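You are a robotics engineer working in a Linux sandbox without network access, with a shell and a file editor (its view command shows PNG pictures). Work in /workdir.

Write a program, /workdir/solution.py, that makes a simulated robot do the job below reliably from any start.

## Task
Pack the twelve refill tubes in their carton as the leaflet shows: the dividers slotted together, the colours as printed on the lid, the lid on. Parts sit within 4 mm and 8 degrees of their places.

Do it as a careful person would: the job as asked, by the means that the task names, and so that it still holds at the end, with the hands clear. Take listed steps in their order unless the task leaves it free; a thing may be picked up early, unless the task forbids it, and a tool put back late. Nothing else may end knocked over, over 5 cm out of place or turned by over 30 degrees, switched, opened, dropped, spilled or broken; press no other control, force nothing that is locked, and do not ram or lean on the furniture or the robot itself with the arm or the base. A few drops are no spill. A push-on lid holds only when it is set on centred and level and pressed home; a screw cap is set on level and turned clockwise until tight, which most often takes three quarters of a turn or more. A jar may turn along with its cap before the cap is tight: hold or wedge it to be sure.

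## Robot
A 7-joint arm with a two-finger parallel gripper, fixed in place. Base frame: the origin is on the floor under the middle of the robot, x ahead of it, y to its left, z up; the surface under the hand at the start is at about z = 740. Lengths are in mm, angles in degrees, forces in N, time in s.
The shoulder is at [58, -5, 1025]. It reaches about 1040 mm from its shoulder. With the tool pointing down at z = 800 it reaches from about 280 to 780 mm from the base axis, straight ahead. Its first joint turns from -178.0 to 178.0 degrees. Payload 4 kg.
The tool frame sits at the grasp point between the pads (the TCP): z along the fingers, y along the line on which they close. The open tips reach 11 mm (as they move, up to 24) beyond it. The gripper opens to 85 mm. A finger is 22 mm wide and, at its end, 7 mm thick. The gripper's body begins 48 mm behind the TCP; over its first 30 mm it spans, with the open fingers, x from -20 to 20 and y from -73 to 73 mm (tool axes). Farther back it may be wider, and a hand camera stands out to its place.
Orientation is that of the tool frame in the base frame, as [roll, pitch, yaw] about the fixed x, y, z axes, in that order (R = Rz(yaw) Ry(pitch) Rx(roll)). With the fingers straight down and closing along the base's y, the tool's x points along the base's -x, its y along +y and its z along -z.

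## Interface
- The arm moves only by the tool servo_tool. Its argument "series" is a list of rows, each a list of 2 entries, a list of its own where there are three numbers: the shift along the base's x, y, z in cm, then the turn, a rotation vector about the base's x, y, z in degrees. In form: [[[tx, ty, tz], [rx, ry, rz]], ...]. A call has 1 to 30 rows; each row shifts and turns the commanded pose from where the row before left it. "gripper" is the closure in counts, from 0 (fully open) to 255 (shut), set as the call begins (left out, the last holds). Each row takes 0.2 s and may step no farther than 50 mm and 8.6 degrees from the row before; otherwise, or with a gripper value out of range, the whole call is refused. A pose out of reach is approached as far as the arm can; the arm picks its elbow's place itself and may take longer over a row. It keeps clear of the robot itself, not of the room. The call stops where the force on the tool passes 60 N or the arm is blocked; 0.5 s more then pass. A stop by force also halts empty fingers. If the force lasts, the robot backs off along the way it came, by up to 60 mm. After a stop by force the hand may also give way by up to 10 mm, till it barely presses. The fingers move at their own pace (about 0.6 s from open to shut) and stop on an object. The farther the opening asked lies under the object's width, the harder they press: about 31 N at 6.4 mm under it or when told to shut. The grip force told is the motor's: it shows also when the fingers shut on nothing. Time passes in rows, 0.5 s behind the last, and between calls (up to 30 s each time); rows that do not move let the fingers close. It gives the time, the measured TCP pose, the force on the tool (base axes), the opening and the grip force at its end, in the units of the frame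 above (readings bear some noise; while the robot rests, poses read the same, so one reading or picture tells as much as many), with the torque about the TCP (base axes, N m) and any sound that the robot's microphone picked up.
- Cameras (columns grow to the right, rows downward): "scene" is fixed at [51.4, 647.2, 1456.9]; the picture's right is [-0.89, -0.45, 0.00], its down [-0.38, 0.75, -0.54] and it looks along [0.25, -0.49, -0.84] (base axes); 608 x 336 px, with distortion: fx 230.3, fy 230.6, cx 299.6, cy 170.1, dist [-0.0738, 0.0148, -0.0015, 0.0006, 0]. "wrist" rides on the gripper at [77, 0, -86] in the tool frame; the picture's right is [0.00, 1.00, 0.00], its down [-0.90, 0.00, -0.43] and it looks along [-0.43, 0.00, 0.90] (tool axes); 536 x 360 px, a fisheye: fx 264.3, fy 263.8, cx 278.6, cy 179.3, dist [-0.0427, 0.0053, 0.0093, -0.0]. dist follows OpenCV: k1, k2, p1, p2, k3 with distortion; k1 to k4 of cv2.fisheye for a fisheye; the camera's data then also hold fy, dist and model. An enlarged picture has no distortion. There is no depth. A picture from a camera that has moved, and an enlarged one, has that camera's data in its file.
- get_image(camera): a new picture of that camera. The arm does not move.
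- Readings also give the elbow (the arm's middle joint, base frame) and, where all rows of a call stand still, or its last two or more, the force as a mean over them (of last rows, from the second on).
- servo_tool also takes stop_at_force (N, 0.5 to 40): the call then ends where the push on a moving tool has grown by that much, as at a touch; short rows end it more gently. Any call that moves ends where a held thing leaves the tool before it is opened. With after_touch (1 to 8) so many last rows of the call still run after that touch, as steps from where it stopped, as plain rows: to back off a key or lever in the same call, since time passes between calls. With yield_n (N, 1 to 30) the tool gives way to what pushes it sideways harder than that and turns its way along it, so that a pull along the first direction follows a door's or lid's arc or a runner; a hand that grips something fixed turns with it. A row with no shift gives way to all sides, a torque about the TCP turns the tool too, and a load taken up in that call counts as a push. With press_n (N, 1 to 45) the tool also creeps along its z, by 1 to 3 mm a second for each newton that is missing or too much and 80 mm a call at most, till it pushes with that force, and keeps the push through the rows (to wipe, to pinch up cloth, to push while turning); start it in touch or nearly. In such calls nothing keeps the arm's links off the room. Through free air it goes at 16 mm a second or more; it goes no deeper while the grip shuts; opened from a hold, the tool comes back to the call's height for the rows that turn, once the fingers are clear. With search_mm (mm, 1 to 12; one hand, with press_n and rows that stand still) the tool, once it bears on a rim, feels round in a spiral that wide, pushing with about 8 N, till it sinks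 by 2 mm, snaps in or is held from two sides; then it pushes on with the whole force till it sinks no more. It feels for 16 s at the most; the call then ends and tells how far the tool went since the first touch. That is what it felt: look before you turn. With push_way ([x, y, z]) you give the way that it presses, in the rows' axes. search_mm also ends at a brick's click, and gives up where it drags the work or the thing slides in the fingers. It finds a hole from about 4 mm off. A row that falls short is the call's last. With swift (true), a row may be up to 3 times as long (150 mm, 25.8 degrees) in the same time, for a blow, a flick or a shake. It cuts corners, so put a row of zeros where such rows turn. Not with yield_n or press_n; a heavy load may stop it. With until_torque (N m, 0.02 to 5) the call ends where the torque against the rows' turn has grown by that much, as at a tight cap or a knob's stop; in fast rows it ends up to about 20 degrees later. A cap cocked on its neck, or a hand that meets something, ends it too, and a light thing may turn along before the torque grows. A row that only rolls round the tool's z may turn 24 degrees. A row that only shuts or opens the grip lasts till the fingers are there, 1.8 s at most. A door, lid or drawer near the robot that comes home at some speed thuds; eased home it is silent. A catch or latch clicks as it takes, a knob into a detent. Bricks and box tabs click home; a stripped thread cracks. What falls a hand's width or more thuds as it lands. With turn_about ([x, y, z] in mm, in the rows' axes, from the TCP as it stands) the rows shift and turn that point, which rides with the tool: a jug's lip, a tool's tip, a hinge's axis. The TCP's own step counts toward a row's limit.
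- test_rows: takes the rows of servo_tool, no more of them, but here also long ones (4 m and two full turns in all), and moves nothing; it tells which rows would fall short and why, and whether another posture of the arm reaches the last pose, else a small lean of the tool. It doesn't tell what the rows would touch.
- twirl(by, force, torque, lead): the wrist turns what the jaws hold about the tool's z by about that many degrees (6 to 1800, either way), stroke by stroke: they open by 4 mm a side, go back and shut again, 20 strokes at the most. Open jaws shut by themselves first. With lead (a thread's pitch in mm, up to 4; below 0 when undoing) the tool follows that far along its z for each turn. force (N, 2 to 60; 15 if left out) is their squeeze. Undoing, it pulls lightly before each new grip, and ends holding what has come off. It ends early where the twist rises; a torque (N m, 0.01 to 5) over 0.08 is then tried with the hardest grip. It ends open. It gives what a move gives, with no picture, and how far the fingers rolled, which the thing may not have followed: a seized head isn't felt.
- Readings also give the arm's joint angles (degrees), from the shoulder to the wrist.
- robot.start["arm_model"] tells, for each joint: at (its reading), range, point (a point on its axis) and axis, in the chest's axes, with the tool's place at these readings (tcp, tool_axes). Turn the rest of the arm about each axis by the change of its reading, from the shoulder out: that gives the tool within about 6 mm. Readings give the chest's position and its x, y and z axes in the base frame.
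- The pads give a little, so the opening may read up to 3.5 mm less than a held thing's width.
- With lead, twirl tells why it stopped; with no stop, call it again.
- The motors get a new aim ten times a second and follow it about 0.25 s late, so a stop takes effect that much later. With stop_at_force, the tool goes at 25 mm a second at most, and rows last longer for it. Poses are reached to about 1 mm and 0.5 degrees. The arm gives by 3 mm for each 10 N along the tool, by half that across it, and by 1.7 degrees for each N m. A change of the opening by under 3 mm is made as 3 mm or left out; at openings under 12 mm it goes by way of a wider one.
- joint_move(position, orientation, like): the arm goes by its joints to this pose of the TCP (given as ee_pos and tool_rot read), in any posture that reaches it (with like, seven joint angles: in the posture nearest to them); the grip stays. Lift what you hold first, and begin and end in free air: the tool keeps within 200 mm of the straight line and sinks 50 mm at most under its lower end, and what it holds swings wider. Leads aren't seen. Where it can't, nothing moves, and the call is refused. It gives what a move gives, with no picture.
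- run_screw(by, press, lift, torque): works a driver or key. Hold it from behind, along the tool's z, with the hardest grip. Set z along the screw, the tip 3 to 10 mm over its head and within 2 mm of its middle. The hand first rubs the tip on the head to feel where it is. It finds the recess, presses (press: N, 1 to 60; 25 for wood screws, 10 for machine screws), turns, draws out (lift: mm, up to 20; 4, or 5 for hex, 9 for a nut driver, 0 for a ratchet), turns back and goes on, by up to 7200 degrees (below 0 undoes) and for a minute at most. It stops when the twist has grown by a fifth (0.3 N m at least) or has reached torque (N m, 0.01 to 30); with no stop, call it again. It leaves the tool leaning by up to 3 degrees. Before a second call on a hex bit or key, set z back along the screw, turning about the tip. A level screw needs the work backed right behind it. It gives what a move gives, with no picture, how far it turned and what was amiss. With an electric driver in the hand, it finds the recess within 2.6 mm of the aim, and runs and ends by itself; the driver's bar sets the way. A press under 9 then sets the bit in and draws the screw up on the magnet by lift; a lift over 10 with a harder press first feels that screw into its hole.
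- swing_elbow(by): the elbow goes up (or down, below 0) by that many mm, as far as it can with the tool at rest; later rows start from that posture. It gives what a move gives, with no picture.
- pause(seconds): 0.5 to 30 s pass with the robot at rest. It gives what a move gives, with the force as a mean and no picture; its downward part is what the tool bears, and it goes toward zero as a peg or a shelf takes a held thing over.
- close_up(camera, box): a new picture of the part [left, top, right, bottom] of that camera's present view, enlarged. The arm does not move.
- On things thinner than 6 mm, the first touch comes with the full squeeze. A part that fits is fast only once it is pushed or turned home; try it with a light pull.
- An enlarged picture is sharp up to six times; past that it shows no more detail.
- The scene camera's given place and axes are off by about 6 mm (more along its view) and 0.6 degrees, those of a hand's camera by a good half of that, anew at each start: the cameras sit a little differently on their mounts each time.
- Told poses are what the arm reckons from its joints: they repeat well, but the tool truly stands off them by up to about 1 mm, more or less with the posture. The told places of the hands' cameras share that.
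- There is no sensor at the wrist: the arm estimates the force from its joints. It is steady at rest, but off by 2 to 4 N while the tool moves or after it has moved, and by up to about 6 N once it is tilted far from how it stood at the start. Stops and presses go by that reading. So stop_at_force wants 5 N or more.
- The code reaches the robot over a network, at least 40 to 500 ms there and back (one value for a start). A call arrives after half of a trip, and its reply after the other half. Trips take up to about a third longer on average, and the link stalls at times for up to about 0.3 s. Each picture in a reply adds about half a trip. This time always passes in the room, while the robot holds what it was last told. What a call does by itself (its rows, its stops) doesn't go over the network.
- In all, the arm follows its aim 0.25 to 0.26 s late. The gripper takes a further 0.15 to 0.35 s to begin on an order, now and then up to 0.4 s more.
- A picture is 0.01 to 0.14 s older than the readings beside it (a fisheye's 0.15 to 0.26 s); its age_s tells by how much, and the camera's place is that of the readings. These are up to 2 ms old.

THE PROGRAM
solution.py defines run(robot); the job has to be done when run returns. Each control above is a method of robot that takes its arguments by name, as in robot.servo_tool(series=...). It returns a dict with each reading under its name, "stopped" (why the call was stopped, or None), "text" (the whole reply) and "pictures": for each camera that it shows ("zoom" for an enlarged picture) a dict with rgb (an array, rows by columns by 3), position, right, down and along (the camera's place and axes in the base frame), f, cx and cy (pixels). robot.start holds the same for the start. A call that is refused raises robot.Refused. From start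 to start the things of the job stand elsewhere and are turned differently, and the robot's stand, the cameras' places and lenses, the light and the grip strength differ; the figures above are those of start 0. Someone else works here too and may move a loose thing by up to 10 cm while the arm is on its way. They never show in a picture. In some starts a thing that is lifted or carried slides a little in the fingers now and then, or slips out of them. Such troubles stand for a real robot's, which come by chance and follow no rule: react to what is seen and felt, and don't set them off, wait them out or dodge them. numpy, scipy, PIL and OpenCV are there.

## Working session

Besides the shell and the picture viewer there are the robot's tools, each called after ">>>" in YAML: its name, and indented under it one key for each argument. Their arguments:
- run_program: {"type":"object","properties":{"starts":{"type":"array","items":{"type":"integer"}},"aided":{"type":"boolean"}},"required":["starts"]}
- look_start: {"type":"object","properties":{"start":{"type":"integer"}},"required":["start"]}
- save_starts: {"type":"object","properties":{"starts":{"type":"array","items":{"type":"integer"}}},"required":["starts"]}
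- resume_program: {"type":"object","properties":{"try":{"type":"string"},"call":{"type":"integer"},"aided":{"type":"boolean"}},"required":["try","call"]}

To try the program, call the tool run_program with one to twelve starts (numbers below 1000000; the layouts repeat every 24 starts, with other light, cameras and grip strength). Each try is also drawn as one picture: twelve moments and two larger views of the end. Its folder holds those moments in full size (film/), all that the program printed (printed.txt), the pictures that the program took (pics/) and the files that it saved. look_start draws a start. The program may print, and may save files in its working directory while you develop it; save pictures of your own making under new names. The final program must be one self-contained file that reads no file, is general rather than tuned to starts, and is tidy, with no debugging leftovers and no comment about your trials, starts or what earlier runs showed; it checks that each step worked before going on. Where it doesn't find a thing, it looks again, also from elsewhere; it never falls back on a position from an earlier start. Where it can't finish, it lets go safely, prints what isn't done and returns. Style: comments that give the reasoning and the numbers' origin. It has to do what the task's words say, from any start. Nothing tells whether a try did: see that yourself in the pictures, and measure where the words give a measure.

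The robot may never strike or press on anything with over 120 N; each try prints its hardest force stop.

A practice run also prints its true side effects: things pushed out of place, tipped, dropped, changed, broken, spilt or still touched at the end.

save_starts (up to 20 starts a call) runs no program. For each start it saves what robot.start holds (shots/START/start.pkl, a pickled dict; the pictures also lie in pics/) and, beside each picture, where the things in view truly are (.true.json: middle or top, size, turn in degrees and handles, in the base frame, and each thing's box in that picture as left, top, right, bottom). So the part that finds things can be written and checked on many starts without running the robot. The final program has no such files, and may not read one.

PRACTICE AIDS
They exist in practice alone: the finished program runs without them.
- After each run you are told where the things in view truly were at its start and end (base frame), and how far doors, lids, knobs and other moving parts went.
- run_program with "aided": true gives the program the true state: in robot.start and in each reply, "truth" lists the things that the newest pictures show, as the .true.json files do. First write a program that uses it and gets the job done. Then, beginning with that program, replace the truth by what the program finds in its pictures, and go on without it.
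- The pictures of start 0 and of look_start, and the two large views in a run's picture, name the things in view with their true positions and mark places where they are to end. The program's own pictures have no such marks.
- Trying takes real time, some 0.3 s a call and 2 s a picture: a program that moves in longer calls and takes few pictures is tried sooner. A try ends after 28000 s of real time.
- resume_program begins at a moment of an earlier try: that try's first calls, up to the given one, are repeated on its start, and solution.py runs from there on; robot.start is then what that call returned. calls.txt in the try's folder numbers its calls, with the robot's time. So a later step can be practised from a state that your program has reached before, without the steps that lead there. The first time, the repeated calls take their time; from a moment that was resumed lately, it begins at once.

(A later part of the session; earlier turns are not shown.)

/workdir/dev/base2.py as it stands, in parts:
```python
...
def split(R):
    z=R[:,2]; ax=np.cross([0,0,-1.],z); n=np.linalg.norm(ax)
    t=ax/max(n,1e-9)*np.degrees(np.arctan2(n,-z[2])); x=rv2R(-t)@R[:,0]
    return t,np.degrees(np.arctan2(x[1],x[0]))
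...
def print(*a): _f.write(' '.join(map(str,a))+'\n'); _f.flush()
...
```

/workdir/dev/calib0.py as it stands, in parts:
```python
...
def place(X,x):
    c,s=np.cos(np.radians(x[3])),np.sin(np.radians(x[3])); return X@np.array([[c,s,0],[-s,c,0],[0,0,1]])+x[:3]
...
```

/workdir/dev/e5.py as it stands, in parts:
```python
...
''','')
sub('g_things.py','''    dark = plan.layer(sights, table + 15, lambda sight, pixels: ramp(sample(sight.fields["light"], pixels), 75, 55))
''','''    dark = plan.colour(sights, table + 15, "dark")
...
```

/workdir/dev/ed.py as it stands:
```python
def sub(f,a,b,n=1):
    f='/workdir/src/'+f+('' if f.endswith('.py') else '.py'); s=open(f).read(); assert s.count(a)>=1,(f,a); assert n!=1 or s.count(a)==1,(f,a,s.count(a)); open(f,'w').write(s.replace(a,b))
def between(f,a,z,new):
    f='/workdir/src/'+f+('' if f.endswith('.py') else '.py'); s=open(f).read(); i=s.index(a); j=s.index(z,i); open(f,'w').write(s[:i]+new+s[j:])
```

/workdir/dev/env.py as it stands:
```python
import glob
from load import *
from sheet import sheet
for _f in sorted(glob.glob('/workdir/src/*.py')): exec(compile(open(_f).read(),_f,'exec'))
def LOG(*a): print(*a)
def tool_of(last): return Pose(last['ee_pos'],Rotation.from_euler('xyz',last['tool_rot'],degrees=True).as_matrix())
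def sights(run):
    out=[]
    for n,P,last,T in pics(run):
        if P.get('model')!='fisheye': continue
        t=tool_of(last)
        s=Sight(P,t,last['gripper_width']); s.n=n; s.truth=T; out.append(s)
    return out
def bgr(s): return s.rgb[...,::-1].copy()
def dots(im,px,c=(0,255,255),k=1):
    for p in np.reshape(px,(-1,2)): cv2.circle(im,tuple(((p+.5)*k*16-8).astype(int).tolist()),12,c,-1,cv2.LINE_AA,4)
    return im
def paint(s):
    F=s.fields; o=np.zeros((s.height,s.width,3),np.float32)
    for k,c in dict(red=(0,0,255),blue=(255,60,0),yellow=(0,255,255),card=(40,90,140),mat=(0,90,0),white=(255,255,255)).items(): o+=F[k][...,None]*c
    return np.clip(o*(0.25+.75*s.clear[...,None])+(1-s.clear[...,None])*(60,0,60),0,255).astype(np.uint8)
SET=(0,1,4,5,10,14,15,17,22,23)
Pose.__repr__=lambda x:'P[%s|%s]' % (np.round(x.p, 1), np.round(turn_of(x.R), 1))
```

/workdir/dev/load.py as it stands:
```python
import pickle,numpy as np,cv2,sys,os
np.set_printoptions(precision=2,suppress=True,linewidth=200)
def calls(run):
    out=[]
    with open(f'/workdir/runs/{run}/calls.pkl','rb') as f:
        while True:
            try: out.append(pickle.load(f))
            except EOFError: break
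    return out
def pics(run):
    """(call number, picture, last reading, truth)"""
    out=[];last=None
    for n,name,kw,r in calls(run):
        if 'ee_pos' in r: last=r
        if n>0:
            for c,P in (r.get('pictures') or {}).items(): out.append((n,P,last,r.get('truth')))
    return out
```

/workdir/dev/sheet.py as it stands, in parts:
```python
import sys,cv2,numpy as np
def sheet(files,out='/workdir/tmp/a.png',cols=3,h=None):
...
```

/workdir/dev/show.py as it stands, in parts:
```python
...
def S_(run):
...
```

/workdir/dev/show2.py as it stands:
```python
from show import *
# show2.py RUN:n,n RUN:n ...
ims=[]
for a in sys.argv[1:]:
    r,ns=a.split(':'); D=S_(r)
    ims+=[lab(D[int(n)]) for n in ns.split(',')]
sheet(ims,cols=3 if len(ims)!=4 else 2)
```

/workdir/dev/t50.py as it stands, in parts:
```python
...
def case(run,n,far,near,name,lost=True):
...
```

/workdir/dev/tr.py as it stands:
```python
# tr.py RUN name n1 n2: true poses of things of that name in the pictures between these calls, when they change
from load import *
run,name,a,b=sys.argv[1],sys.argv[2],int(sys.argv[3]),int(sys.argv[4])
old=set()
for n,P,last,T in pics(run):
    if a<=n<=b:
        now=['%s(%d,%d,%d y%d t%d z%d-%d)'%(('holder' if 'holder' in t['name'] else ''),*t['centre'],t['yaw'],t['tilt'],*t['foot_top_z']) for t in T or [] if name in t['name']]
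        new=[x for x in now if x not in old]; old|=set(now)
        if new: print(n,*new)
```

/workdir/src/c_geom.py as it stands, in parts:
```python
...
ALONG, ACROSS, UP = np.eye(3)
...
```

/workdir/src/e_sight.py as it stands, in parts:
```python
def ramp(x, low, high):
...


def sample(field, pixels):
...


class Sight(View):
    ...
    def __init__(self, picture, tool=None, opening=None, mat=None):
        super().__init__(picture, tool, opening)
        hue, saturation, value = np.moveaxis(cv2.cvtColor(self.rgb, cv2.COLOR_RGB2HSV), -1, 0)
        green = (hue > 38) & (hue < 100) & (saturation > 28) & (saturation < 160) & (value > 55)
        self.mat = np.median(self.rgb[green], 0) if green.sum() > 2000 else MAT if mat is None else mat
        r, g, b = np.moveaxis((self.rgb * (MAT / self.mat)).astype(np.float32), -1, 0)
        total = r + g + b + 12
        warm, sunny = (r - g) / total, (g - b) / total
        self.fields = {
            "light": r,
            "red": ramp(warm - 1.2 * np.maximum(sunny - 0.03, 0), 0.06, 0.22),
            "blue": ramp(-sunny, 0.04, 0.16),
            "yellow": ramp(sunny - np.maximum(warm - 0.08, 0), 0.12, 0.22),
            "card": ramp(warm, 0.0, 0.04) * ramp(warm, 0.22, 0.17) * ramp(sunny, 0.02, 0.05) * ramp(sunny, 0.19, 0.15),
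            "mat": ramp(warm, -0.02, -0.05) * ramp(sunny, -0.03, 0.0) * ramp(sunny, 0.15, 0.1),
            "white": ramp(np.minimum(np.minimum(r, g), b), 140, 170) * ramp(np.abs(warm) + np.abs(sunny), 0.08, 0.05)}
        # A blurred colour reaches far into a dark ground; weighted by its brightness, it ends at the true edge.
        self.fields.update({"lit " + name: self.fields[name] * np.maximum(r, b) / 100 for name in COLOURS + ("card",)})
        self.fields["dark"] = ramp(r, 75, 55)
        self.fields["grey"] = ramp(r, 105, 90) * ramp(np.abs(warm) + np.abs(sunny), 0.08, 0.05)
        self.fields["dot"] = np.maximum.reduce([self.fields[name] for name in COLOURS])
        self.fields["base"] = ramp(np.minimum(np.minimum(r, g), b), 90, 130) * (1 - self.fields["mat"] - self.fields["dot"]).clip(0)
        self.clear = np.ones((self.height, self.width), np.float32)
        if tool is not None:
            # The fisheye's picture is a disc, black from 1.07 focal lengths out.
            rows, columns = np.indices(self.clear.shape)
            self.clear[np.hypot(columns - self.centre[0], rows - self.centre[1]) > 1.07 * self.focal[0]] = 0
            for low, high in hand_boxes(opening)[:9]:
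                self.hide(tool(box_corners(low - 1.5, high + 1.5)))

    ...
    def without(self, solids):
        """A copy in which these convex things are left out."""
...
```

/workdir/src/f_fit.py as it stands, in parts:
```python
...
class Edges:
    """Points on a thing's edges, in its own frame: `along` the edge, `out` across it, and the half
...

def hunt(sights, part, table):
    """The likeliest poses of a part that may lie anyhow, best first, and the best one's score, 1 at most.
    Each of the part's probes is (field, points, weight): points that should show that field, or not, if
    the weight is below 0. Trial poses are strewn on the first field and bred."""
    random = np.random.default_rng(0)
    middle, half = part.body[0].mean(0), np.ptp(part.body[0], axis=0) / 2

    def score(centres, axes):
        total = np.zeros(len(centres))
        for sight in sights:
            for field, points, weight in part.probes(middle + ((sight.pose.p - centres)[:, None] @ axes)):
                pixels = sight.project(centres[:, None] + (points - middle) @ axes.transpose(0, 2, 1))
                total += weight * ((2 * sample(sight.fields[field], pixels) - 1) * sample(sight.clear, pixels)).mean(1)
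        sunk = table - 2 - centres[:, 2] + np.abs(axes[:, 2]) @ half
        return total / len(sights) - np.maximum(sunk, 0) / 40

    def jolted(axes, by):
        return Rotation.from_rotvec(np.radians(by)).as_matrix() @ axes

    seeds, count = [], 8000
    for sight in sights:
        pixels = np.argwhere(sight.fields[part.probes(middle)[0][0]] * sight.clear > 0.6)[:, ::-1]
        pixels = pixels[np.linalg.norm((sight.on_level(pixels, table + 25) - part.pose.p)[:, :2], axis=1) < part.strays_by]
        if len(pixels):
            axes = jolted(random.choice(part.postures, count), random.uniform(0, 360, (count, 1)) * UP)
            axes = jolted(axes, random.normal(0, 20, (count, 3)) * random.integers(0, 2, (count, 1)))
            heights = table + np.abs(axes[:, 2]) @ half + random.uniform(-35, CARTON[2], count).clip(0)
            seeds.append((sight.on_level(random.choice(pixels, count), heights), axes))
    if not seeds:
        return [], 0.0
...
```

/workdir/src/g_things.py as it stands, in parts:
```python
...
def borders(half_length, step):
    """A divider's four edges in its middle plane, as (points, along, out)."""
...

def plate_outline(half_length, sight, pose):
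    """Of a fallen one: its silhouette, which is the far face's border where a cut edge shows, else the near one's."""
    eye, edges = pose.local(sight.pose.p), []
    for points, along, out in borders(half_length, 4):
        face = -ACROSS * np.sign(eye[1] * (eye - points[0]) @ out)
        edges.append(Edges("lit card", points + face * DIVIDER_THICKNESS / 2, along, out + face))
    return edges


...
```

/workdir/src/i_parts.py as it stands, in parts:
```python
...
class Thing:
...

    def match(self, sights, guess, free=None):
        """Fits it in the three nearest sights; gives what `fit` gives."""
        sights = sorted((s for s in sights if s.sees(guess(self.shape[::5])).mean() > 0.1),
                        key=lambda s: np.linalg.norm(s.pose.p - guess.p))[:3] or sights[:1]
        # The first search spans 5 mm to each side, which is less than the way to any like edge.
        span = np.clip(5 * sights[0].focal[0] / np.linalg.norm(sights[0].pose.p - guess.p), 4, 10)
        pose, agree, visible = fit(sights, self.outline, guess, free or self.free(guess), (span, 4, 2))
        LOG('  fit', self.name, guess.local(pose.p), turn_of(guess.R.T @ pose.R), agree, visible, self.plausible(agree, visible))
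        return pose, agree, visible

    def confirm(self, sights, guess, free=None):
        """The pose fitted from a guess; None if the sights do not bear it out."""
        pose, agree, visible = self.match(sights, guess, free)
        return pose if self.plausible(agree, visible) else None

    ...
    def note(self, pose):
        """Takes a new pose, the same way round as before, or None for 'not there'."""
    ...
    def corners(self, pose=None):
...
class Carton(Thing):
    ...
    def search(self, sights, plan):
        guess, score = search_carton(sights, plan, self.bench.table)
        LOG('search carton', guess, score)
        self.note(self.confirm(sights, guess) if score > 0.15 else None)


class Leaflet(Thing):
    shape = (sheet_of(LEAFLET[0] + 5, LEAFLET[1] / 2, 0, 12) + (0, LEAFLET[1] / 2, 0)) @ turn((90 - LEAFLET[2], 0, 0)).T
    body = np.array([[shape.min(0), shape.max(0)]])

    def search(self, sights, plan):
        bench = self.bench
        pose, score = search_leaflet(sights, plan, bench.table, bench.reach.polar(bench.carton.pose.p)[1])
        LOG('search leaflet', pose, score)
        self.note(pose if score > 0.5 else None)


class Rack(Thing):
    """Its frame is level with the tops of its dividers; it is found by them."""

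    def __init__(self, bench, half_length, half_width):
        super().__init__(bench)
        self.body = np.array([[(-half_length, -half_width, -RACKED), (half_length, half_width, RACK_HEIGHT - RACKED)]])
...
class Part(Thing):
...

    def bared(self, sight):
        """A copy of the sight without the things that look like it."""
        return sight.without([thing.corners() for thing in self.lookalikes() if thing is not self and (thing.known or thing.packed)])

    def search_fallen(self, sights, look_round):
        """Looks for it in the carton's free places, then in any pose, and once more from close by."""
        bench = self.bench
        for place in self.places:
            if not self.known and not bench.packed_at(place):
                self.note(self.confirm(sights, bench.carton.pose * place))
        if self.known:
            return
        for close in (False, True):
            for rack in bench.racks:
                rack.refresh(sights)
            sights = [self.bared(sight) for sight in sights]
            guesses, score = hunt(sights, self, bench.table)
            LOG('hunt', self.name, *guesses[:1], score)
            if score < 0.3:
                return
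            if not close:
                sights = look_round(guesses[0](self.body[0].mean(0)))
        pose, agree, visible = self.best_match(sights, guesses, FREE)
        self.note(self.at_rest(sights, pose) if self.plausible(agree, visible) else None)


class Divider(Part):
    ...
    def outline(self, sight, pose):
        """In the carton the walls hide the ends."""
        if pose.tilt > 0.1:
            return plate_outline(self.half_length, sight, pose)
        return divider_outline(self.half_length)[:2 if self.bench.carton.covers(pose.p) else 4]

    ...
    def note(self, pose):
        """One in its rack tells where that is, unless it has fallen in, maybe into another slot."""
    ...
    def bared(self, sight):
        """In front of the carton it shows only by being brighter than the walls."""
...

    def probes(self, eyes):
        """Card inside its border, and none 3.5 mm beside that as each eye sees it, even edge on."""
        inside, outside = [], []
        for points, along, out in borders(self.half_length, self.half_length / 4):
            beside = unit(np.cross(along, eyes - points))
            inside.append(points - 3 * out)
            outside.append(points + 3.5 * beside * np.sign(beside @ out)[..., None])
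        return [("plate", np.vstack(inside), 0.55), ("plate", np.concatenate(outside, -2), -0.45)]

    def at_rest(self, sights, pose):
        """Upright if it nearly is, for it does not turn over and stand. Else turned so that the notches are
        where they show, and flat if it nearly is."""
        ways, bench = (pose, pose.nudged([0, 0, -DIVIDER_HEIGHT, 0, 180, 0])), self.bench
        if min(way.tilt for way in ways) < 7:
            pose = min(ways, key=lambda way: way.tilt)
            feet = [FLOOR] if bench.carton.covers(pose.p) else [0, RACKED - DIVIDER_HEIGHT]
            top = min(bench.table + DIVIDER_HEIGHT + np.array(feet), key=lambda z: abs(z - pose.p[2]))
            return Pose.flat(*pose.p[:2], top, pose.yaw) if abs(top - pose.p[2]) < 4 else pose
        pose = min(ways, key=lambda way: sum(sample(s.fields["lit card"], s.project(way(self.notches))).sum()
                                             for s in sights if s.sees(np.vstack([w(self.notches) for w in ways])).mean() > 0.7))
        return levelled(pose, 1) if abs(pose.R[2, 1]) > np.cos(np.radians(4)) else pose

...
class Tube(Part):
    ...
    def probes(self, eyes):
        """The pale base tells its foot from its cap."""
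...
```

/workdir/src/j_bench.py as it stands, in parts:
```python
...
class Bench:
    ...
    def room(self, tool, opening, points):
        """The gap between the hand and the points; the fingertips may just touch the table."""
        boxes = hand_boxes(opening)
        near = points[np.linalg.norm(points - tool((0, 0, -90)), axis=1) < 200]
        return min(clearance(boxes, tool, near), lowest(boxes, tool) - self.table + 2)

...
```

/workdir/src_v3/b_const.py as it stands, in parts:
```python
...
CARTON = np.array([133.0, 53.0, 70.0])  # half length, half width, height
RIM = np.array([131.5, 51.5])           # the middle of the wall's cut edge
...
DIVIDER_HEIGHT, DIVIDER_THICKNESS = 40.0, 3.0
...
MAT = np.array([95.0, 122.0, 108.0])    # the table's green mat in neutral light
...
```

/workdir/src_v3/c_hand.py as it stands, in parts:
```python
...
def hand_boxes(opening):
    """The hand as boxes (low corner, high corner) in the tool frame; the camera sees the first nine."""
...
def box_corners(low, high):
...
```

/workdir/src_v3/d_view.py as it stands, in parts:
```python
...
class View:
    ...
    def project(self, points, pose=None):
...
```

```bash
cd /workdir/runs; for s in 0 5; do echo == $s; grep -v '^plan\|^  fit\|get_im' 038_start$s/log.txt | grep -A45 '^DROP' | tail -38 | cut -c1-170 | head -30; done
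```

```text
== 0
search short divider P[[226.7 482.2 789.9]|[ 0.  0. 66.]] 0.55
hunt short divider P[[487.7 395.9 830.6]|[ 17.5   8.9 -44.9]] 0.65
  #39 servo 21  t82 465.3 381.6 924.8 | -179 0 -36 F 1 0 -1 w 0.00 g25 q 50 39 13 73 -9 68 -72 
  #41 servo 16  t86 451.8 368.2 925.2 | 179 -19 43 F 1 1 0 w 0.00 g25 q 37 25 -7 101 6 33 -6 
  #43 servo 16  t90 465.8 382.0 924.6 | -179 0 123 F 2 2 0 w 0.00 g24 q 28 42 -29 71 20 71 65 
hunt short divider P[[458.3 434.8 814.1]|[-11.6   0.8 132.7]] 0.84
TAKE short divider P[[486.8 405.3 803.3]|[  8.2  -1.3 133.6]] False
  #45 servo 1 grip=203 t94 465.5 381.9 924.8 | -179 0 123 F 2 1 0 w 16.7 g0 q 28 42 -29 71 20 71 65 
  #46 servo 26  t100 465.2 430.5 864.5 | 178 6 -46 F 0 1 0 w 16.7 g0 q 47 48 9 67 -14 67 -81 
  #48 servo 2  t101 464.9 429.1 865.3 | 178 6 -46 F 1 0 -2 w 16.7 g0 q 47 48 9 67 -14 67 -81 
  #49 servo 14 stop=8 t105 462.6 431.6 817.5 | 178 6 -46 F 2 0 0 w 16.7 g0 q 47 51 8 70 -15 61 -81 
  #51 servo 1 grip=255 t106 462.8 431.9 818.3 | 178 6 -46 F 2 0 0 w 2.7 g25 q 47 51 8 70 -15 61 -81 
  #52 servo 9  t109 464.8 429.7 901.4 | 178 6 -46 F 1 2 -2 w 2.7 g25 q 47 46 9 64 -13 72 -82 
SET DOWN short divider P[[ 56.8 586.8 779.9]|[ -0.  -0. -90.]] 0.00
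  #53 servo 22  t114 57.0 549.6 892.2 | -179 0 90 F 1 0 -1 w 2.7 g26 q 78 42 -21 76 15 64 -11 
  #55 servo 2  t115 57.0 549.7 891.9 | 179 0 90 F 0 1 -2 w 2.7 g26 q 79 42 -20 76 15 64 -11 
  #56 servo 27 stop=8 t120 56.5 549.8 824.9 | -179 0 90 F 0 1 -1 w 2.7 g26 q 79 47 -19 80 17 55 -13 stopped in row 20: the force on the tool changed by as much as was ask
left 35.6
  #57 servo 1 grip=218 t121 56.6 549.9 825.1 | -179 0 90 F 0 1 0 w 12.2 g0 q 79 47 -19 81 17 54 -12 
  #58 servo 4  t123 56.5 549.6 852.2 | -179 0 90 F 1 0 -1 w 12.2 g0 q 78 44 -20 79 16 58 -12 
  #60 servo 15  t127 483.5 405.4 1060.7 | 179 -35 43 F 2 -1 -1 w 12.2 g0 q 35 16 -10 95 6 33 -5 heard: thud
search carton P[[321.6 713.1 739.9]|[ 0.   0.  47.5]] 0.04
  #62 servo 6  t130 371.0 496.1 1059.9 | 179 -35 57 F 1 0 0 w 12.2 g0 q 46 16 -15 95 10 33 -8 
search carton P[[296.3 735.8 739.9]|[ 0.   0.  47.5]] 0.04
  #64 servo 5  t133 401.7 417.9 1059.9 | 179 -35 51 F 1 0 0 w 12.2 g0 q 38 10 -14 103 6 31 -4 
search carton P[[303.3 729.2 739.9]|[ 0.   0.  47.5]] 0.03
  #66 servo 6  t136 330.9 333.5 1032.2 | -179 -10 50 F 0 1 0 w 12.2 g0 q 37 10 -15 98 3 60 -3 
search carton P[[171.3 396.4 739.9]|[ 0.  0. 50.]] 0.06
  #68 servo 7  t140 463.9 240.7 1042.5 | 179 -19 30 F 1 0 0 w 12.2 g0 q 25 9 -6 99 1 50 -1 
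search carton P[[205.2 372.2 739.9]|[ 0.   0.  72.5]] 0.04
== 5
hunt short divider P[[518.  236.1 810.8]|[-26.2 -25.8 -80. ]] 0.56
  #68 servo 17  t141 492.3 212.0 926.0 | -179 0 -53 F 0 0 1 w 0.00 g20 q 37 29 16 90 -9 60 -71 
  #70 servo 16  t146 473.5 203.9 925.5 | 179 -20 26 F 0 0 -1 w 0.00 g20 q 23 17 -4 115 4 27 -4 
  #72 servo 16  t150 491.7 211.9 925.4 | -179 0 106 F 0 -1 0 w 0.00 g20 q 9 32 -25 88 15 62 66 
hunt short divider P[[517.5 233.  816.7]|[-3.8  2.7 96.7]] 0.58
TAKE short divider P[[517.5 236.3 811.1]|[ -1.6  -1.3 -83.4]] False
  #74 servo 1 grip=203 t153 491.8 211.8 925.6 | -179 0 105 F 1 -1 0 w 16.6 g0 q 9 32 -25 88 15 62 66 
  #75 servo 3  t155 521.7 200.9 865.2 | -179 1 96 F 0 0 0 w 16.6 g0 q 11 39 -20 88 17 56 58 
  #77 servo 2  t156 522.7 200.7 865.4 | -179 1 96 F 0 0 -1 w 16.6 g0 q 11 39 -20 88 17 56 58 
  #78 servo 15 stop=8 t160 521.1 200.2 815.4 | -179 2 96 F 1 0 -1 w 16.6 g0 q 12 43 -19 91 19 49 56 
  #80 servo 1 grip=255 t162 521.3 200.2 815.7 | 180 2 96 F 0 0 -1 w 2.9 g19 q 12 43 -19 91 19 49 56 
  #81 servo 8  t164 521.7 200.3 888.5 | -179 1 96 F 0 0 -2 w 2.9 g19 q 11 37 -21 87 17 59 59 
SET DOWN short divider P[[393.4 277.  780.6]|[  -0.   -0. -150.]] 0.00
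  #82 servo 12  t167 361.9 259.0 885.9 | -179 0 30 F 1 -2 0 w 2.9 g20 q 35 23 -7 109 3 46 -13 
  #84 servo 2  t169 361.9 258.7 885.5 | 179 0 29 F 0 0 0 w 2.9 g19 q 35 24 -7 109 3 47 -14 
  #85 servo 27 stop=8 t174 363.0 258.4 812.2 | 178 0 29 F 0 -1 6 w 8.3 g24 q 37 32 -4 113 6 34 -17 stopped in row 21: the force on the tool changed by as much as was aske
PRINT Again: the short divider slipped out of the fingers
  #86 servo 14  t177 534.8 83.7 1044.0 | -179 -22 10 F -1 0 -1 w 2.9 g19 q 10 9 1 101 -2 47 2 
search carton P[[631.2  56.1 740.6]|[ 0.  0. 10.]] 0.09
  #88 servo 5  t180 500.6 196.9 1045.6 | -179 -22 24 F -2 0 -1 w 2.9 g19 q 19 9 -4 100 0 47 0 
search carton P[[370.1 439.  740.6]|[0.  0.  7.5]] 0.07
  #90 servo 5  t184 471.1 125.1 1033.3 | -180 -10 16 F 0 0 -1 w 2.9 g19 q 15 10 -1 98 0 60 0 
search carton P[[370.7 428.5 740.6]|[0.  0.  7.5]] 0.06
  #92 servo 6  t188 576.9 157.6 1060.4 | -179 -34 16 F -2 0 0 w 2.9 g19 q 15 10 -2 103 0 31 0 
search carton P[[505.9   3.1 740.6]|[  0.    0.  107.5]] 0.06
  #94 servo 7  t192 529.7 -25.1 1043.1 | 179 -19 -2 F 0 1 -2 w 2.9 g19 q 2 9 6 100 -1 50 1 
search carton P[[ 594.3 -349.2  740.6]|[  0.    0.  147.5]] 0.05
  #96 servo 11  t197 435.7 282.9 1042.9 | -179 -19 36 F -2 0 -1 w 2.9 g20 q 26 10 -12 99 2 50 -2 
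search carton P[[364.5 443.4 740.6]|[0.  0.  7.5]] 0.05
  #98 servo 7  t201 483.3 453.0 1060.7 | 179 -34 47 F -1 0 0 w 2.9 g20 q 37 21 -14 88 10 36 -8 
```

```bash
cd /workdir/dev; python3 show2.py 038_start5:69,71,73 038_start0:36,38,42 016_start23:107,109,112; python3 tr.py 038_start5 'short div' 55 75 | cut -c1-200
```

```text
56 (590,72,763 y7 t0 z743-783) (391,506,770 y-10 t0 z750-790) (385,475,770 y-10 t0 z750-790) (379,443,770 y-10 t0 z750-790) (373,412,770 y-10 t0 z750-790)
63 (551,249,779 y5 t89 z743-815) (384,473,770 y-10 t0 z750-790) (379,442,770 y-10 t0 z750-790) (373,410,770 y-10 t0 z750-790)
```

View /workdir/tmp/a.png

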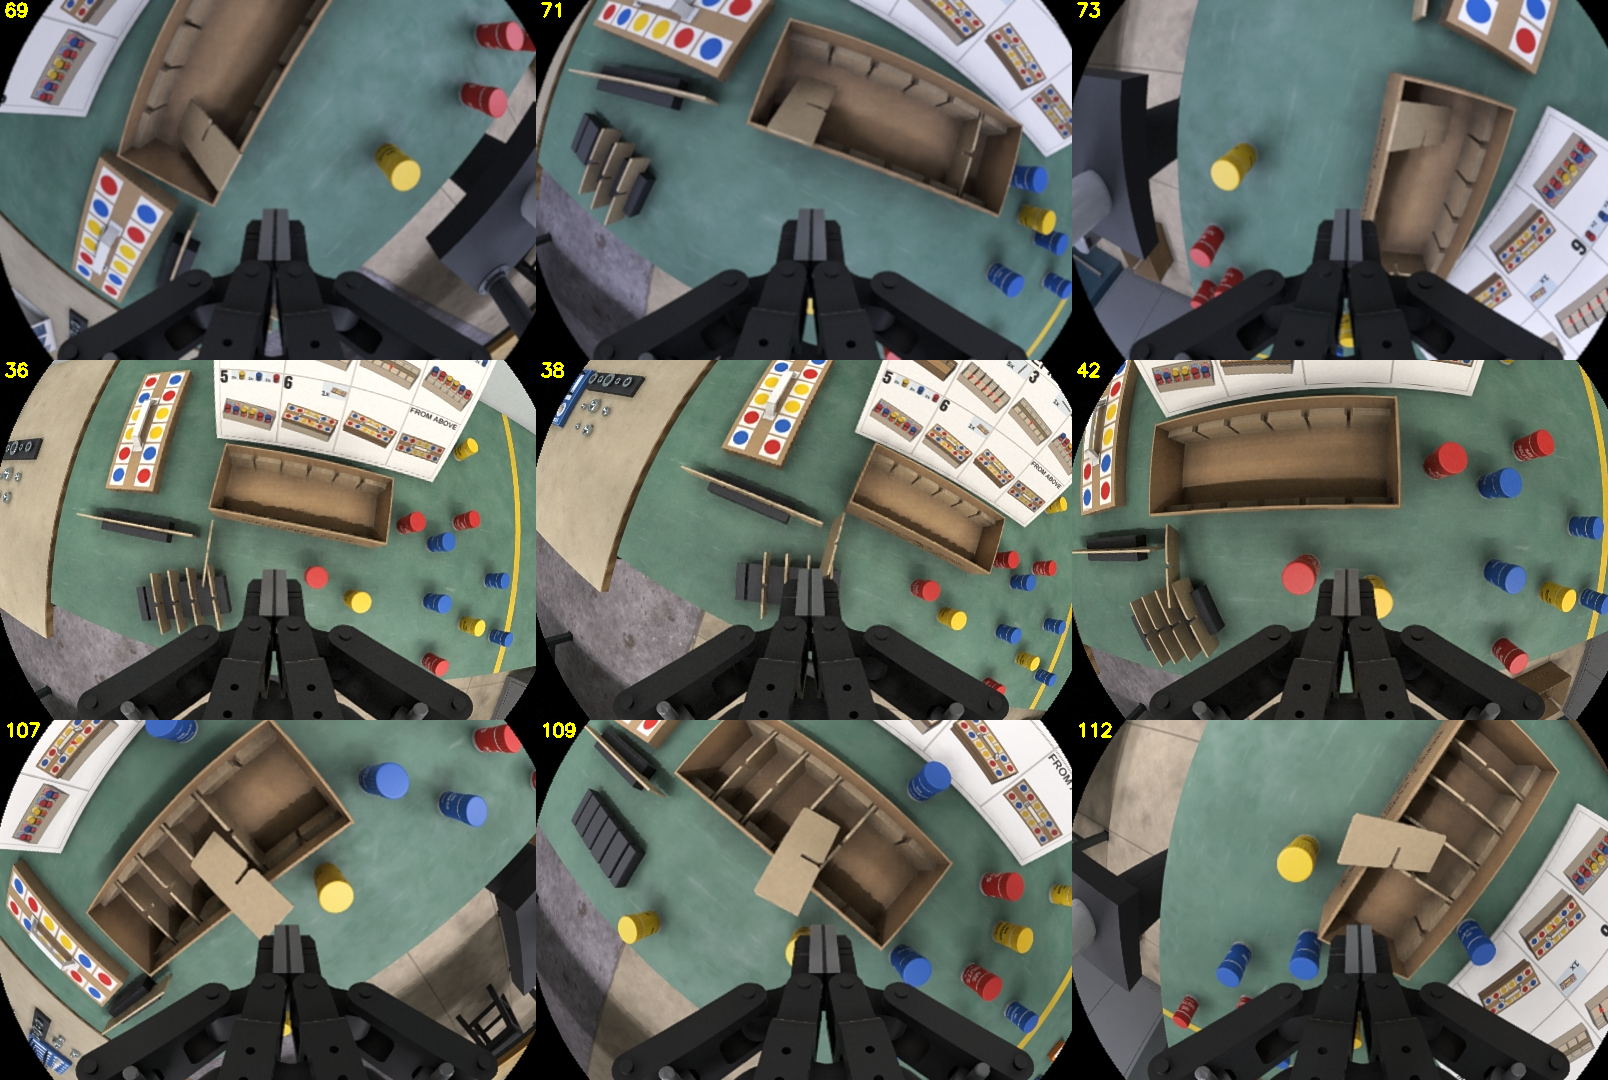

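```bash
cd /workdir/dev; cat > t55.py <<'E'
from show import *
ims=[]
for a in sys.argv[1:]:
    r,ns=a.split(':'); D=S_(r)
    for n in ns.split(','):
        s=D[int(n)]
        r_,g,b=np.moveaxis(cv2.GaussianBlur((s.rgb*(MAT/s.mat)).astype(np.float32),(0,0),1.0),-1,0)
        h=(g-b)/np.maximum(r_-b,1)
        card=s.fields['card']>0.5
        cm=(1-s.without([D.carton(box_corners(*Carton.body[0]))]).clear/np.maximum(s.clear,1e-3)>0.5)&(s.clear>0.5)&card
        print(r,n,'carton hue',np.percentile(h[cm],[10,50,90]).round(2),'sat',np.percentile(((r_-b)/r_)[cm],[10,50,90]).round(2))
        im=cv2.applyColorMap((ramp(h,0.3,0.75)*255).astype(np.uint8),cv2.COLORMAP_JET)*card[...,None]
        ims.append(im.astype(np.uint8))
sheet(ims,cols=3)
E
python3 t55.py 038_start5:69,71,73 038_start0:36,38,42 016_start23:107,109,112
```

```text
038_start5 69 carton hue [0.52 0.54 0.63] sat [0.32 0.39 0.45]
038_start5 71 carton hue [0.49 0.52 0.59] sat [0.31 0.38 0.45]
038_start5 73 carton hue [0.52 0.55 0.62] sat [0.31 0.36 0.42]
038_start0 36 carton hue [0.48 0.51 0.54] sat [0.33 0.39 0.48]
038_start0 38 carton hue [0.48 0.51 0.54] sat [0.33 0.39 0.49]
038_start0 42 carton hue [0.5  0.52 0.58] sat [0.32 0.39 0.48]
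016_start23 107 carton hue [0.53 0.57 0.67] sat [0.28 0.37 0.46]
016_start23 109 carton hue [0.5  0.53 0.62] sat [0.29 0.37 0.47]
016_start23 112 carton hue [0.51 0.55 0.63] sat [0.28 0.36 0.44]/workdir/dev/t55.py:11: RuntimeWarning: divide by zero encountered in divide
  print(r,n,'carton hue',np.percentile(h[cm],[10,50,90]).round(2),'sat',np.percentile(((r_-b)/r_)[cm],[10,50,90]).round(2))
/workdir/dev/t55.py:11: RuntimeWarning: invalid value encountered in divide
  print(r,n,'carton hue',np.percentile(h[cm],[10,50,90]).round(2),'sat',np.percentile(((r_-b)/r_)[cm],[10,50,90]).round(2))
```

View /workdir/tmp/a.png

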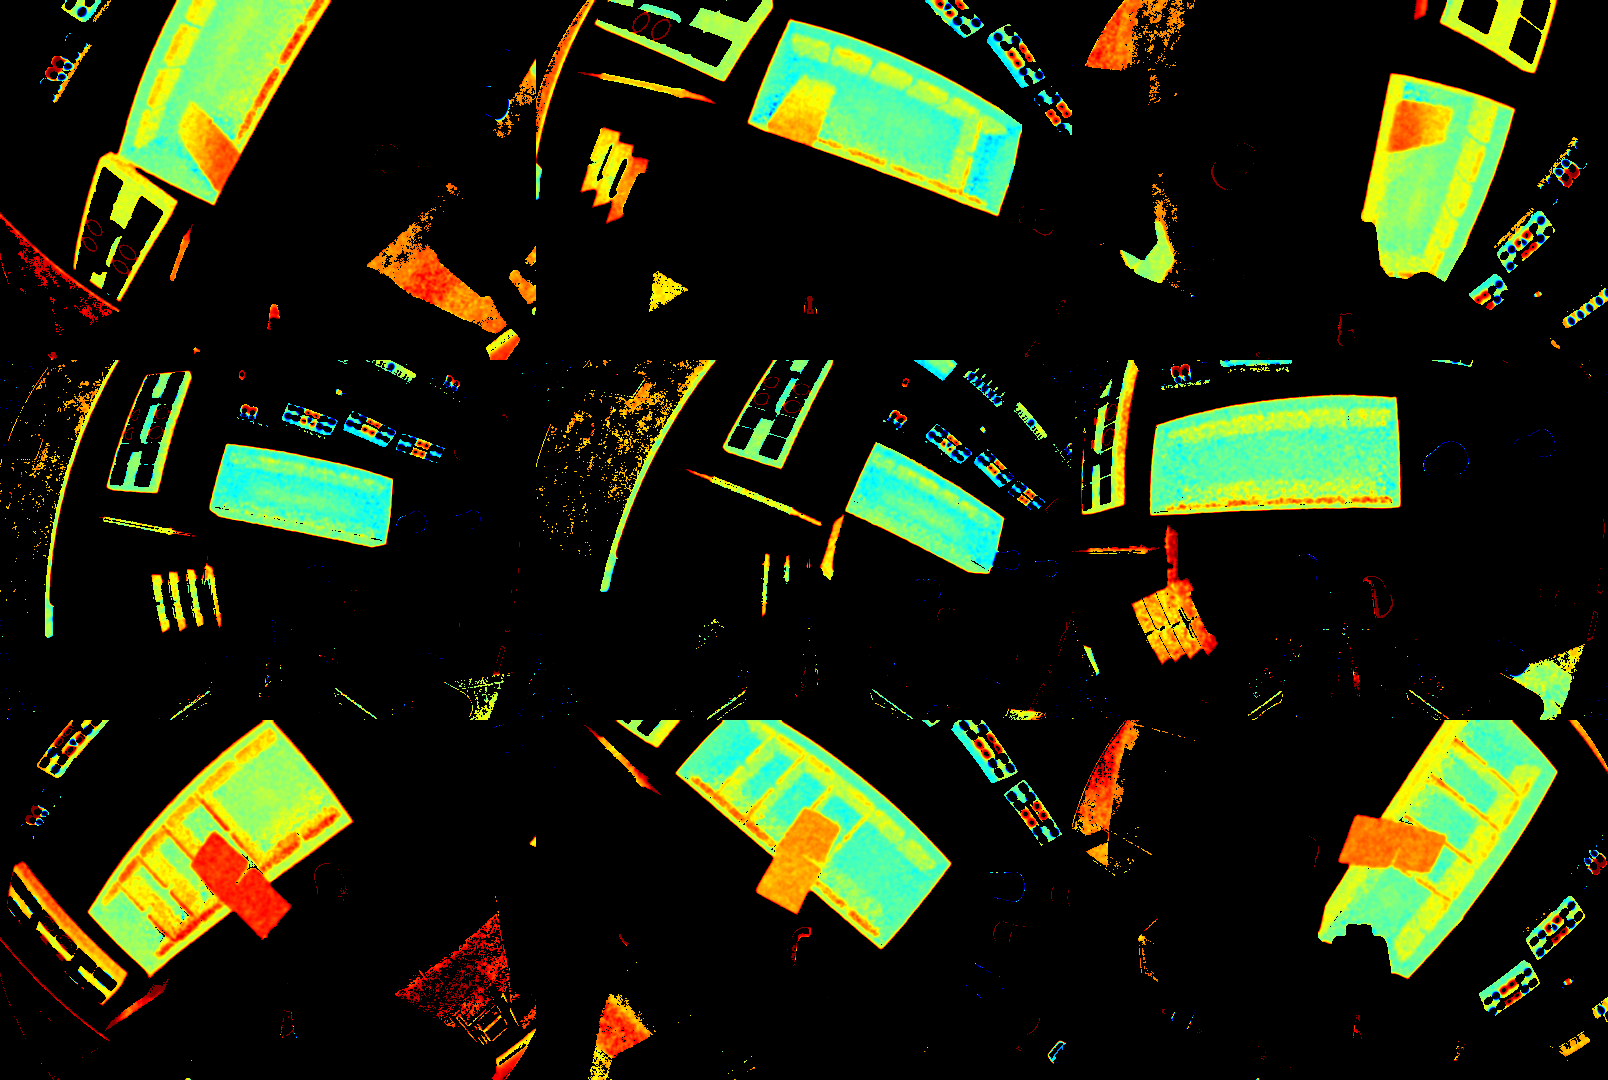

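```bash
cd /workdir/dev; python3 - <<'E'
from ed import *
sub('e_sight','''        self.fields["dark"] =''','''        self.fields["hue"] = cv2.blur(g - b, (3, 3)) / np.maximum(cv2.blur(r - b, (3, 3)), 1)
        self.fields["dark"] =''')
sub('f_fit','def hunt(sights, part, table):','def hunt(sights, part, carton):')
between('f_fit','    random = np.random.default_rng(0)','    def jolted','''    random, table = np.random.default_rng(0), carton.pose.p[2]
    middle, half = part.body[0].mean(0), np.ptp(part.body[0], axis=0) / 2
    main, core, _ = part.probes(middle)[0]

    def score(centres, axes):
        def placed(points):
            return centres[:, None] + (points - middle) @ axes.transpose(0, 2, 1)
        total = np.zeros(len(centres))
        for sight in sights:
            for field, points, weight in part.probes(middle + ((sight.pose.p - centres)[:, None] @ axes)):
                points = placed(points)
                pixels = sight.project(points)
                shown = sample(sight.clear, pixels) * ~carton.hides(points, sight.pose.p)
                total += weight * ((2 * sample(sight.fields[field], pixels) - 1) * shown).mean(1)
        sunk = table - 2 - centres[:, 2] + np.abs(axes[:, 2]) @ half
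        return total / len(sights) - np.maximum(sunk, 0) / 40 - np.maximum(carton.fills(placed(core)).mean(1) - 0.25, 0)

''')
sub('f_fit','sight.fields[part.probes(middle)[0][0]] * sight.clear','sight.fields[main] * sight.clear')
sub('i_parts','hunt(sights, self, bench.table)','hunt(sights, self, bench.carton)')
sub('i_parts','''        self.note(self.confirm(sights, guess) if score > 0.15 else None)
''','''        self.note(self.confirm(sights, guess) if score > 0.15 else None)

    def hides(self, points, eye):
        """Whether the way from each point to the eye passes a wall before it has risen to the rim."""
        points, eye = self.pose.local(points), self.pose.local(eye)
        rise = (eye - points) * np.maximum(CARTON[2] - points[..., 2:], 0) / np.maximum(eye[2] - points[..., 2:], 1)
        foot, middle, top = ((np.abs(points + share * rise)[..., :2] < RIM).all(-1) for share in (0, 0.5, 1))
        return (foot != middle) | (foot != top)

    def fills(self, points):
        """Whether each point is within 3 mm of a wall's face, or in a packed divider."""
        local = self.pose.local(points)
        filled = (np.abs((RIM - np.abs(local[..., :2])).min(-1)) < 4.5) & (local[..., 2] < CARTON[2])
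        for divider in self.bench.dividers:
            if divider.packed:
                own = divider.place.local(local)
                filled |= ((divider.body[0, 0] - 2 * ACROSS < own) & (own < divider.body[0, 1] + 2 * ACROSS)).all(-1)
        return filled
''')
between('i_parts','''    def bared(self, sight):
        """In front of the carton''','    def probes(self, eyes):\n        """Card inside','''    def bared(self, sight):
        """In front of the carton it shows only by its hue, which is 0.06 to 0.15 yellower than the walls'."""
        card, hue = sight.fields["card"], sight.fields["hue"]
        carton = sight.clear - sight.without([self.bench.carton.corners()]).clear
        walls = np.percentile(np.append(hue[carton * card > 0.5], 0.5), 40)
        share = np.maximum(1 - carton, ramp(hue - walls, 0.03, 0.08))
        sight = super().bared(sight)
        sight.fields = {**sight.fields, "plate": share * card, "lit plate": share * sight.fields["lit card"]}
        return sight

''')
sub('i_parts','return plate_outline(self.half_length, sight, pose)','return plate_outline(self.half_length, sight, pose, self.bench.carton)')
sub('i_parts','''    def confirm(self, sights, guess, free=None):
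        """An end that''','''    def match(self, sights, guess, free=None):
        sights = [self.bared(s) if guess.tilt > 0.1 and "plate" not in s.fields else s for s in sights]
        return super().match(sights, guess, free)

    def confirm(self, sights, guess, free=None):
        """An end that''')
sub('i_parts','s.fields["lit card"], s.project(way','s.fields["lit plate"], s.project(way')
sub('g_things','def plate_outline(half_length, sight, pose):','def plate_outline(half_length, sight, pose, carton):')
sub('g_things','''        edges.append(Edges("lit card", points + face * DIVIDER_THICKNESS / 2, along, out + face))''','''        points = points[~carton.hides(pose(points + 2 * out), sight.pose.p)]
        edges.append(Edges("lit plate", points + face * DIVIDER_THICKNESS / 2, along, out + face))''')
sub('j_bench','''        """The gap between the hand and the points; the fingertips may just touch the table."""
        boxes = hand_boxes(opening)
''','''        """The gap from the points to the hand and to the space between its pads; the fingertips may just
        touch the table."""
        boxes = hand_boxes(opening)
        boxes[[0, 1], 0, 1] *= -1
''')
E
cat > t56.py <<'E'
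from t50 import *
for a in [('038_start5',63,[65,67],[69,71,73],'short div'),('038_start0',34,[36,38],[40,42,44],'short div'),('038_start1',50,[52,54],[],'short div'),('037_start27',79,[81,83],[],'short div'),('037_start31',70,[72,74],[76,78,80],'short div'),('037_start47',100,[102,104],[106,108,110],'short div')]:
    k,part=case(*a)
E
python3 t56.py 2>&1 | grep -v '^look\|^search' | awk '/^  fit/{l=$0; next} /^==>/{print l} {print}' | cut -c1-200
```

```text
hunt short divider P[[546.5 228.9 784.6]|[ 82.1  50.7 -38.9]] 0.6572377532720566
hunt short divider P[[546.3 268.4 781.9]|[ -35.7 -101.8  -92.4]] 0.7501463492711385
  fit short divider [-4.97 -0.69  6.47] [ 2.85 -8.48  0.87] [20 43  6 11] [52 56 33 19] False
==> 038_start5 63 True c [550.27 248.54 779.9 ] yaw 5.6 tilt 90.7 4.4s
    true [551.0, 249.0, 779.0] 5.0 89 [743.0, 815.0]
hunt short divider P[[180.3 491.7 792.1]|[  -0.8   17.9 -117.4]] 0.5832673236727715
hunt short divider P[[489.  409.  807.1]|[ 39.7 -25.  129.1]] 0.7846664289633433
  fit short divider [-1.14 -0.06 25.56] [-1.29  1.69 -0.58] [22 41 10  8] [61 71 33 22] False
==> 038_start0 34 False c [335.45 508.82 861.76] yaw 53.6 tilt 0.2 5.1s
    true [294.0, 515.0, 773.0] 51.0 23 [739.0, 806.0]
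hunt short divider P[[120.8 738.1 821. ]|[-12.  -10.6 136.4]] 0.5667309761047363
hunt short divider P[[120.8 738.1 821. ]|[-12.  -10.6 136.4]] 0.5667309761047363
  fit short divider [-0.21  1.53  0.06] [-0.28 -0.64 -0.3 ] [8 7 0 3] [18 11  1  3] False
==> 038_start1 50 True c [452.26 535.02 772.3 ] yaw -37.1 tilt 152.5 3.2s
    true [417.0, 486.0, 763.0] 48.0 0 [743.0, 783.0]
hunt short divider P[[153.5 514.7 782.1]|[  0.7   0.5 103. ]] 0.7066548094153404
hunt short divider P[[153.5 514.7 782.1]|[  0.7   0.5 103. ]] 0.7066548094153404
  fit short divider [-1.38 -0.52 -3.89] [1.59 0.58 0.71] [41 23  0 13] [48 48 22 22] True
==> 037_start27 79 True c [153.24 515.23 760.77] yaw 102.6 tilt 0.0 3.1s
    true [153.0, 514.0, 760.0] 103.0 0 [740.0, 780.0]
hunt short divider P[[ 80.8 509.9 793.2]|[33.9 16.8 29.2]] 0.8160648941993713
hunt short divider P[[ 80.  509.7 795.4]|[32.6 16.3 30.5]] 0.8267607986927032
  fit short divider [-0.24  0.9   1.33] [-1.33  0.9  -0.14] [38 55 30 31] [47 72 30 33] True
==> 037_start31 70 True c [ 72.56 518.57 779.  ] yaw 33.3 tilt 35.2 4.2s
    true [73.0, 518.0, 780.0] 34.0 35 [758.0, 802.0]
hunt short divider P[[ 681.4 -336.5  760.5]|[83.5 70.3 55.5]] 0.8534282594919205
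hunt short divider P[[ 681.8 -336.8  761.7]|[82.6 70.8 52.7]] 0.8247566521167755
  fit short divider [ 0.9  -4.97  0.32] [ 8.2   1.67 -1.88] [ 5 72 32 32] [ 7 72 32 33] True
==> 037_start47 100 True c [ 661.4  -333.5   765.19] yaw 79.7 tilt 90.0 4.4s
    true [661.0, -333.0, 765.0] -100.0 90 [764.0, 767.0]
```

```bash
cd /workdir/dev; cat > t57.py <<'E'
from t50 import *
import env,t22,t50
ims=[]
H=env.hunt
def hunt2(sights,part,carton):
    g,sc=H(sights,part,carton)
    for s in sights:
        im=(bgr(s)*0.45+(s.fields['plate']*s.clear)[...,None]*(0,140,140)+(1-s.clear)[...,None]*(70,0,0)).clip(0,255).astype(np.uint8)
        if g: dots(im,s.project(g[0](np.vstack([b[0] for b in borders(part.half_length,4)]))),(0,0,255))
        ims.append(im)
    ims.extend([ims[-1]*0]*(3-len(sights)))
    return g,sc
env.hunt=hunt2
if __name__=='__main__':
  for a in eval(sys.argv[1]): k,part=case(*a); print([d.known for d in k.bench.dividers])
  sheet(ims,cols=3)
E
python3 t57.py "[('038_start0',34,[36,38],[40,42,44],'short div'),('038_start1',50,[52,54],[],'short div')]" 2>&1 | grep -v '^look' | cut -c1-150 | head -70
```

```text
  fit short divider [ 0.   -2.62  0.  ] [ 0.    0.   -0.63] [4 8 0 0] [14 28  0 10] False
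  fit short divider [-0.01  1.46  0.  ] [0.   0.   0.93] [2 1] [28 28] False
  fit short divider [-0.    0.71  0.  ] [0.   0.   0.18] [4 1] [28 28] False
  fit short divider [-0.01  1.31  0.  ] [ 0.    0.   -3.21] [6 0] [28 28] False
  fit short divider [ 0.02 -0.91  0.  ] [ 0.    0.   -3.32] [2 3] [28 28] False
  fit short divider [0.04 1.11 0.  ] [ 0.    0.   -3.25] [7 2] [28 28] False
  fit short divider [ 0.56 -4.93  0.  ] [0. 0. 7.] [0 9 0 5] [ 0 14  0  5] False
  fit short divider [-0.15 -0.56  0.  ] [ 0.    0.   -0.03] [ 0 14  0  5] [ 0 14  0  5] True
  fit short divider [ 0.64 -1.04  0.  ] [0.   0.   0.08] [ 1 19  0 10] [ 1 19  0 10] True
  fit short divider [ 0.55 -0.83  0.  ] [ 0.    0.   -0.15] [16 28  0 10] [16 28  0 10] True
search short divider P[[226.7 482.2 789.9]|[ 0.  0. 66.]] 0.546455979347229
  fit short divider [-7.6  -0.43  0.  ] [ 0.    0.   -1.24] [ 0 12  0  5] [ 0 15  0 10] True
  fit short divider [0.01 1.77 0.  ] [ 0.    0.   -1.67] [ 0 14  0  0] [ 0 18  0 10] False
  fit short divider [0.01 1.76 0.  ] [ 0.    0.   -1.69] [ 4 20  0  0] [ 4 22  0 10] False
  fit short divider [-0.  2.  0.] [ 0.    0.   -2.01] [18 26  0  0] [20 28  5 10] False
  fit long divider [-0.17  0.02  0.  ] [0.   0.   0.02] [80 80 10 10] [80 80 10 10] True
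hunt short divider P[[180.3 491.7 792.1]|[  -0.8   17.9 -117.4]] 0.5832673236727715
  fit short divider [-3.62  0.34  0.  ] [ 0.    0.   -1.14] [10 14  5  5] [10 14  5  5] True
  fit short divider [-0.04 -0.37  0.  ] [0.   0.   0.17] [ 0 14  0  5] [ 0 14  0  5] True
  fit short divider [ 0.02 -0.24  0.  ] [ 0.    0.   -0.31] [ 0 14  0  5] [ 0 14  0  5] True
  fit short divider [-0.07 -0.48  0.  ] [0.   0.   0.05] [ 2 14  0  5] [ 2 14  0  5] True
  fit long divider [1.   0.35 0.  ] [ 0.    0.   -0.03] [28 40  0  5] [28 40  0  5] True
hunt short divider P[[489.  409.  807.1]|[ 39.7 -25.  129.1]] 0.7846664289633433
  fit short divider [6.81 0.19 6.92] [-1.41  2.13  1.15] [29 53 26 21] [72 72 33 33] False
  fit short divider [ 0.38  2.26 15.  ] [-2.98 -3.03 -0.62] [32 42  6 17] [72 72 33 33] False
  fit short divider [ 4.6   0.77 -4.05] [-1.98 -1.56  0.55] [40 48 18 19] [72 72 33 33] True
  fit short divider [ 9.99  0.11 30.18] [ 1.    4.19 -1.27] [24 41 10 14] [62 72 22 33] False
  fit short divider [ 0.43 -0.16 11.42] [-0.04 -0.59 -0.31] [35 60 12 21] [72 72 33 33] True
  fit short divider [-0.92  0.8  23.6 ] [ 0.12 -7.09 -0.21] [23 43  9 13] [61 72 22 33] False
  fit short divider [-0.13  0.28 21.58] [ 0.65  0.44 -0.73] [25 47 12 14] [62 72 23 33] False
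  fit short divider [-1.14 -0.06 25.56] [-1.29  1.69 -0.58] [22 41 10  8] [61 71 33 22] False
==> 038_start0 34 False c [335.45 508.82 861.76] yaw 53.6 tilt 0.2 5.3s
    true [294.0, 515.0, 773.0] 51.0 23 [739.0, 806.0]
[True, True, True, True, False, True]
  fit short divider [-3.56 11.45  0.  ] [0.   0.   0.88] [ 7 21  0  5] [28 28 10 10] False
  fit short divider [ 0.02 -2.72  0.  ] [0.   0.   3.34] [5 0] [28 19] False
  fit short divider [ 0.01 -2.34  0.  ] [0.   0.   1.88] [3 0] [24  7] False
  fit short divider [ 0.03 -2.93  0.  ] [0.   0.   2.91] [5 0] [28 13] False
  fit short divider [ 0.01 -4.64  0.  ] [0.   0.   0.09] [5 3] [28 28] False
  fit short divider [ 1.14 -1.15  0.  ] [0.  0.  0.7] [28 28 10 10] [28 28 10 10] True
  fit short divider [ 0.46 -1.24  0.  ] [0.   0.   0.62] [28 28 10 10] [28 28 10 10] True
  fit short divider [-0.45 -1.46  0.  ] [0.   0.   0.51] [28 28 10 10] [28 28 10 10] True
  fit long divider [-0.23 -0.4   0.  ] [0.   0.   0.04] [80 80 10 10] [80 80 10 10] True
hunt short divider P[[120.8 738.1 821. ]|[-12.  -10.6 136.4]] 0.5667309761047363
  fit short divider [-0.  0.  0.] [0. 0. 0.] [28 28 10 10] [28 28 10 10] True
  fit short divider [ 0. -0.  0.] [ 0.  0. -0.] [28 28 10 10] [28 28 10 10] True
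  fit short divider [ 0. -0.  0.] [ 0.  0. -0.] [28 28 10 10] [28 28 10 10] True
  fit long divider [0. 0. 0.] [ 0.  0. -0.] [80 80 10 10] [80 80 10 10] True
hunt short divider P[[120.8 738.1 821. ]|[-12.  -10.6 136.4]] 0.5667309761047363
  fit short divider [0.56 1.42 0.4 ] [-0.16 -1.09 -0.59] [ 0 17  0  8] [ 9 24  1 10] False
  fit short divider [-0.76 -1.63  0.7 ] [ 0.23 -0.35 -0.23] [ 0 15  5  0] [ 9 17  7  0] False
  fit short divider [-0.35  2.   -1.62] [-0.64 -0.1   0.06] [20  0  0  0] [27 48  0  3] False
  fit short divider [-6.34  0.11 -8.15] [0.66 7.   0.25] [28 24 11 13] [28 24 11 13] True
  fit short divider [-1.03  1.98 -0.94] [-0.23  0.02 -0.31] [15  8  0  1] [17 10  1  2] True
  fit short divider [-1.15  0.53  0.33] [ 0.65 -0.19  0.27] [24 24 11 11] [24 24 11 11] True
  fit short divider [-0.15 -1.59 -0.74] [ 0.11 -0.26 -0.01] [15  0  0  4] [22  0  0  6] True
  fit short divider [-0.21  1.53  0.06] [-0.28 -0.64 -0.3 ] [8 7 0 3] [18 11  1  3] False
==> 038_start1 50 True c [452.26 535.02 772.3 ] yaw -37.1 tilt 152.5 2.9s
    true [417.0, 486.0, 763.0] 48.0 0 [743.0, 783.0]
[True, True, True, True, True, True]
```

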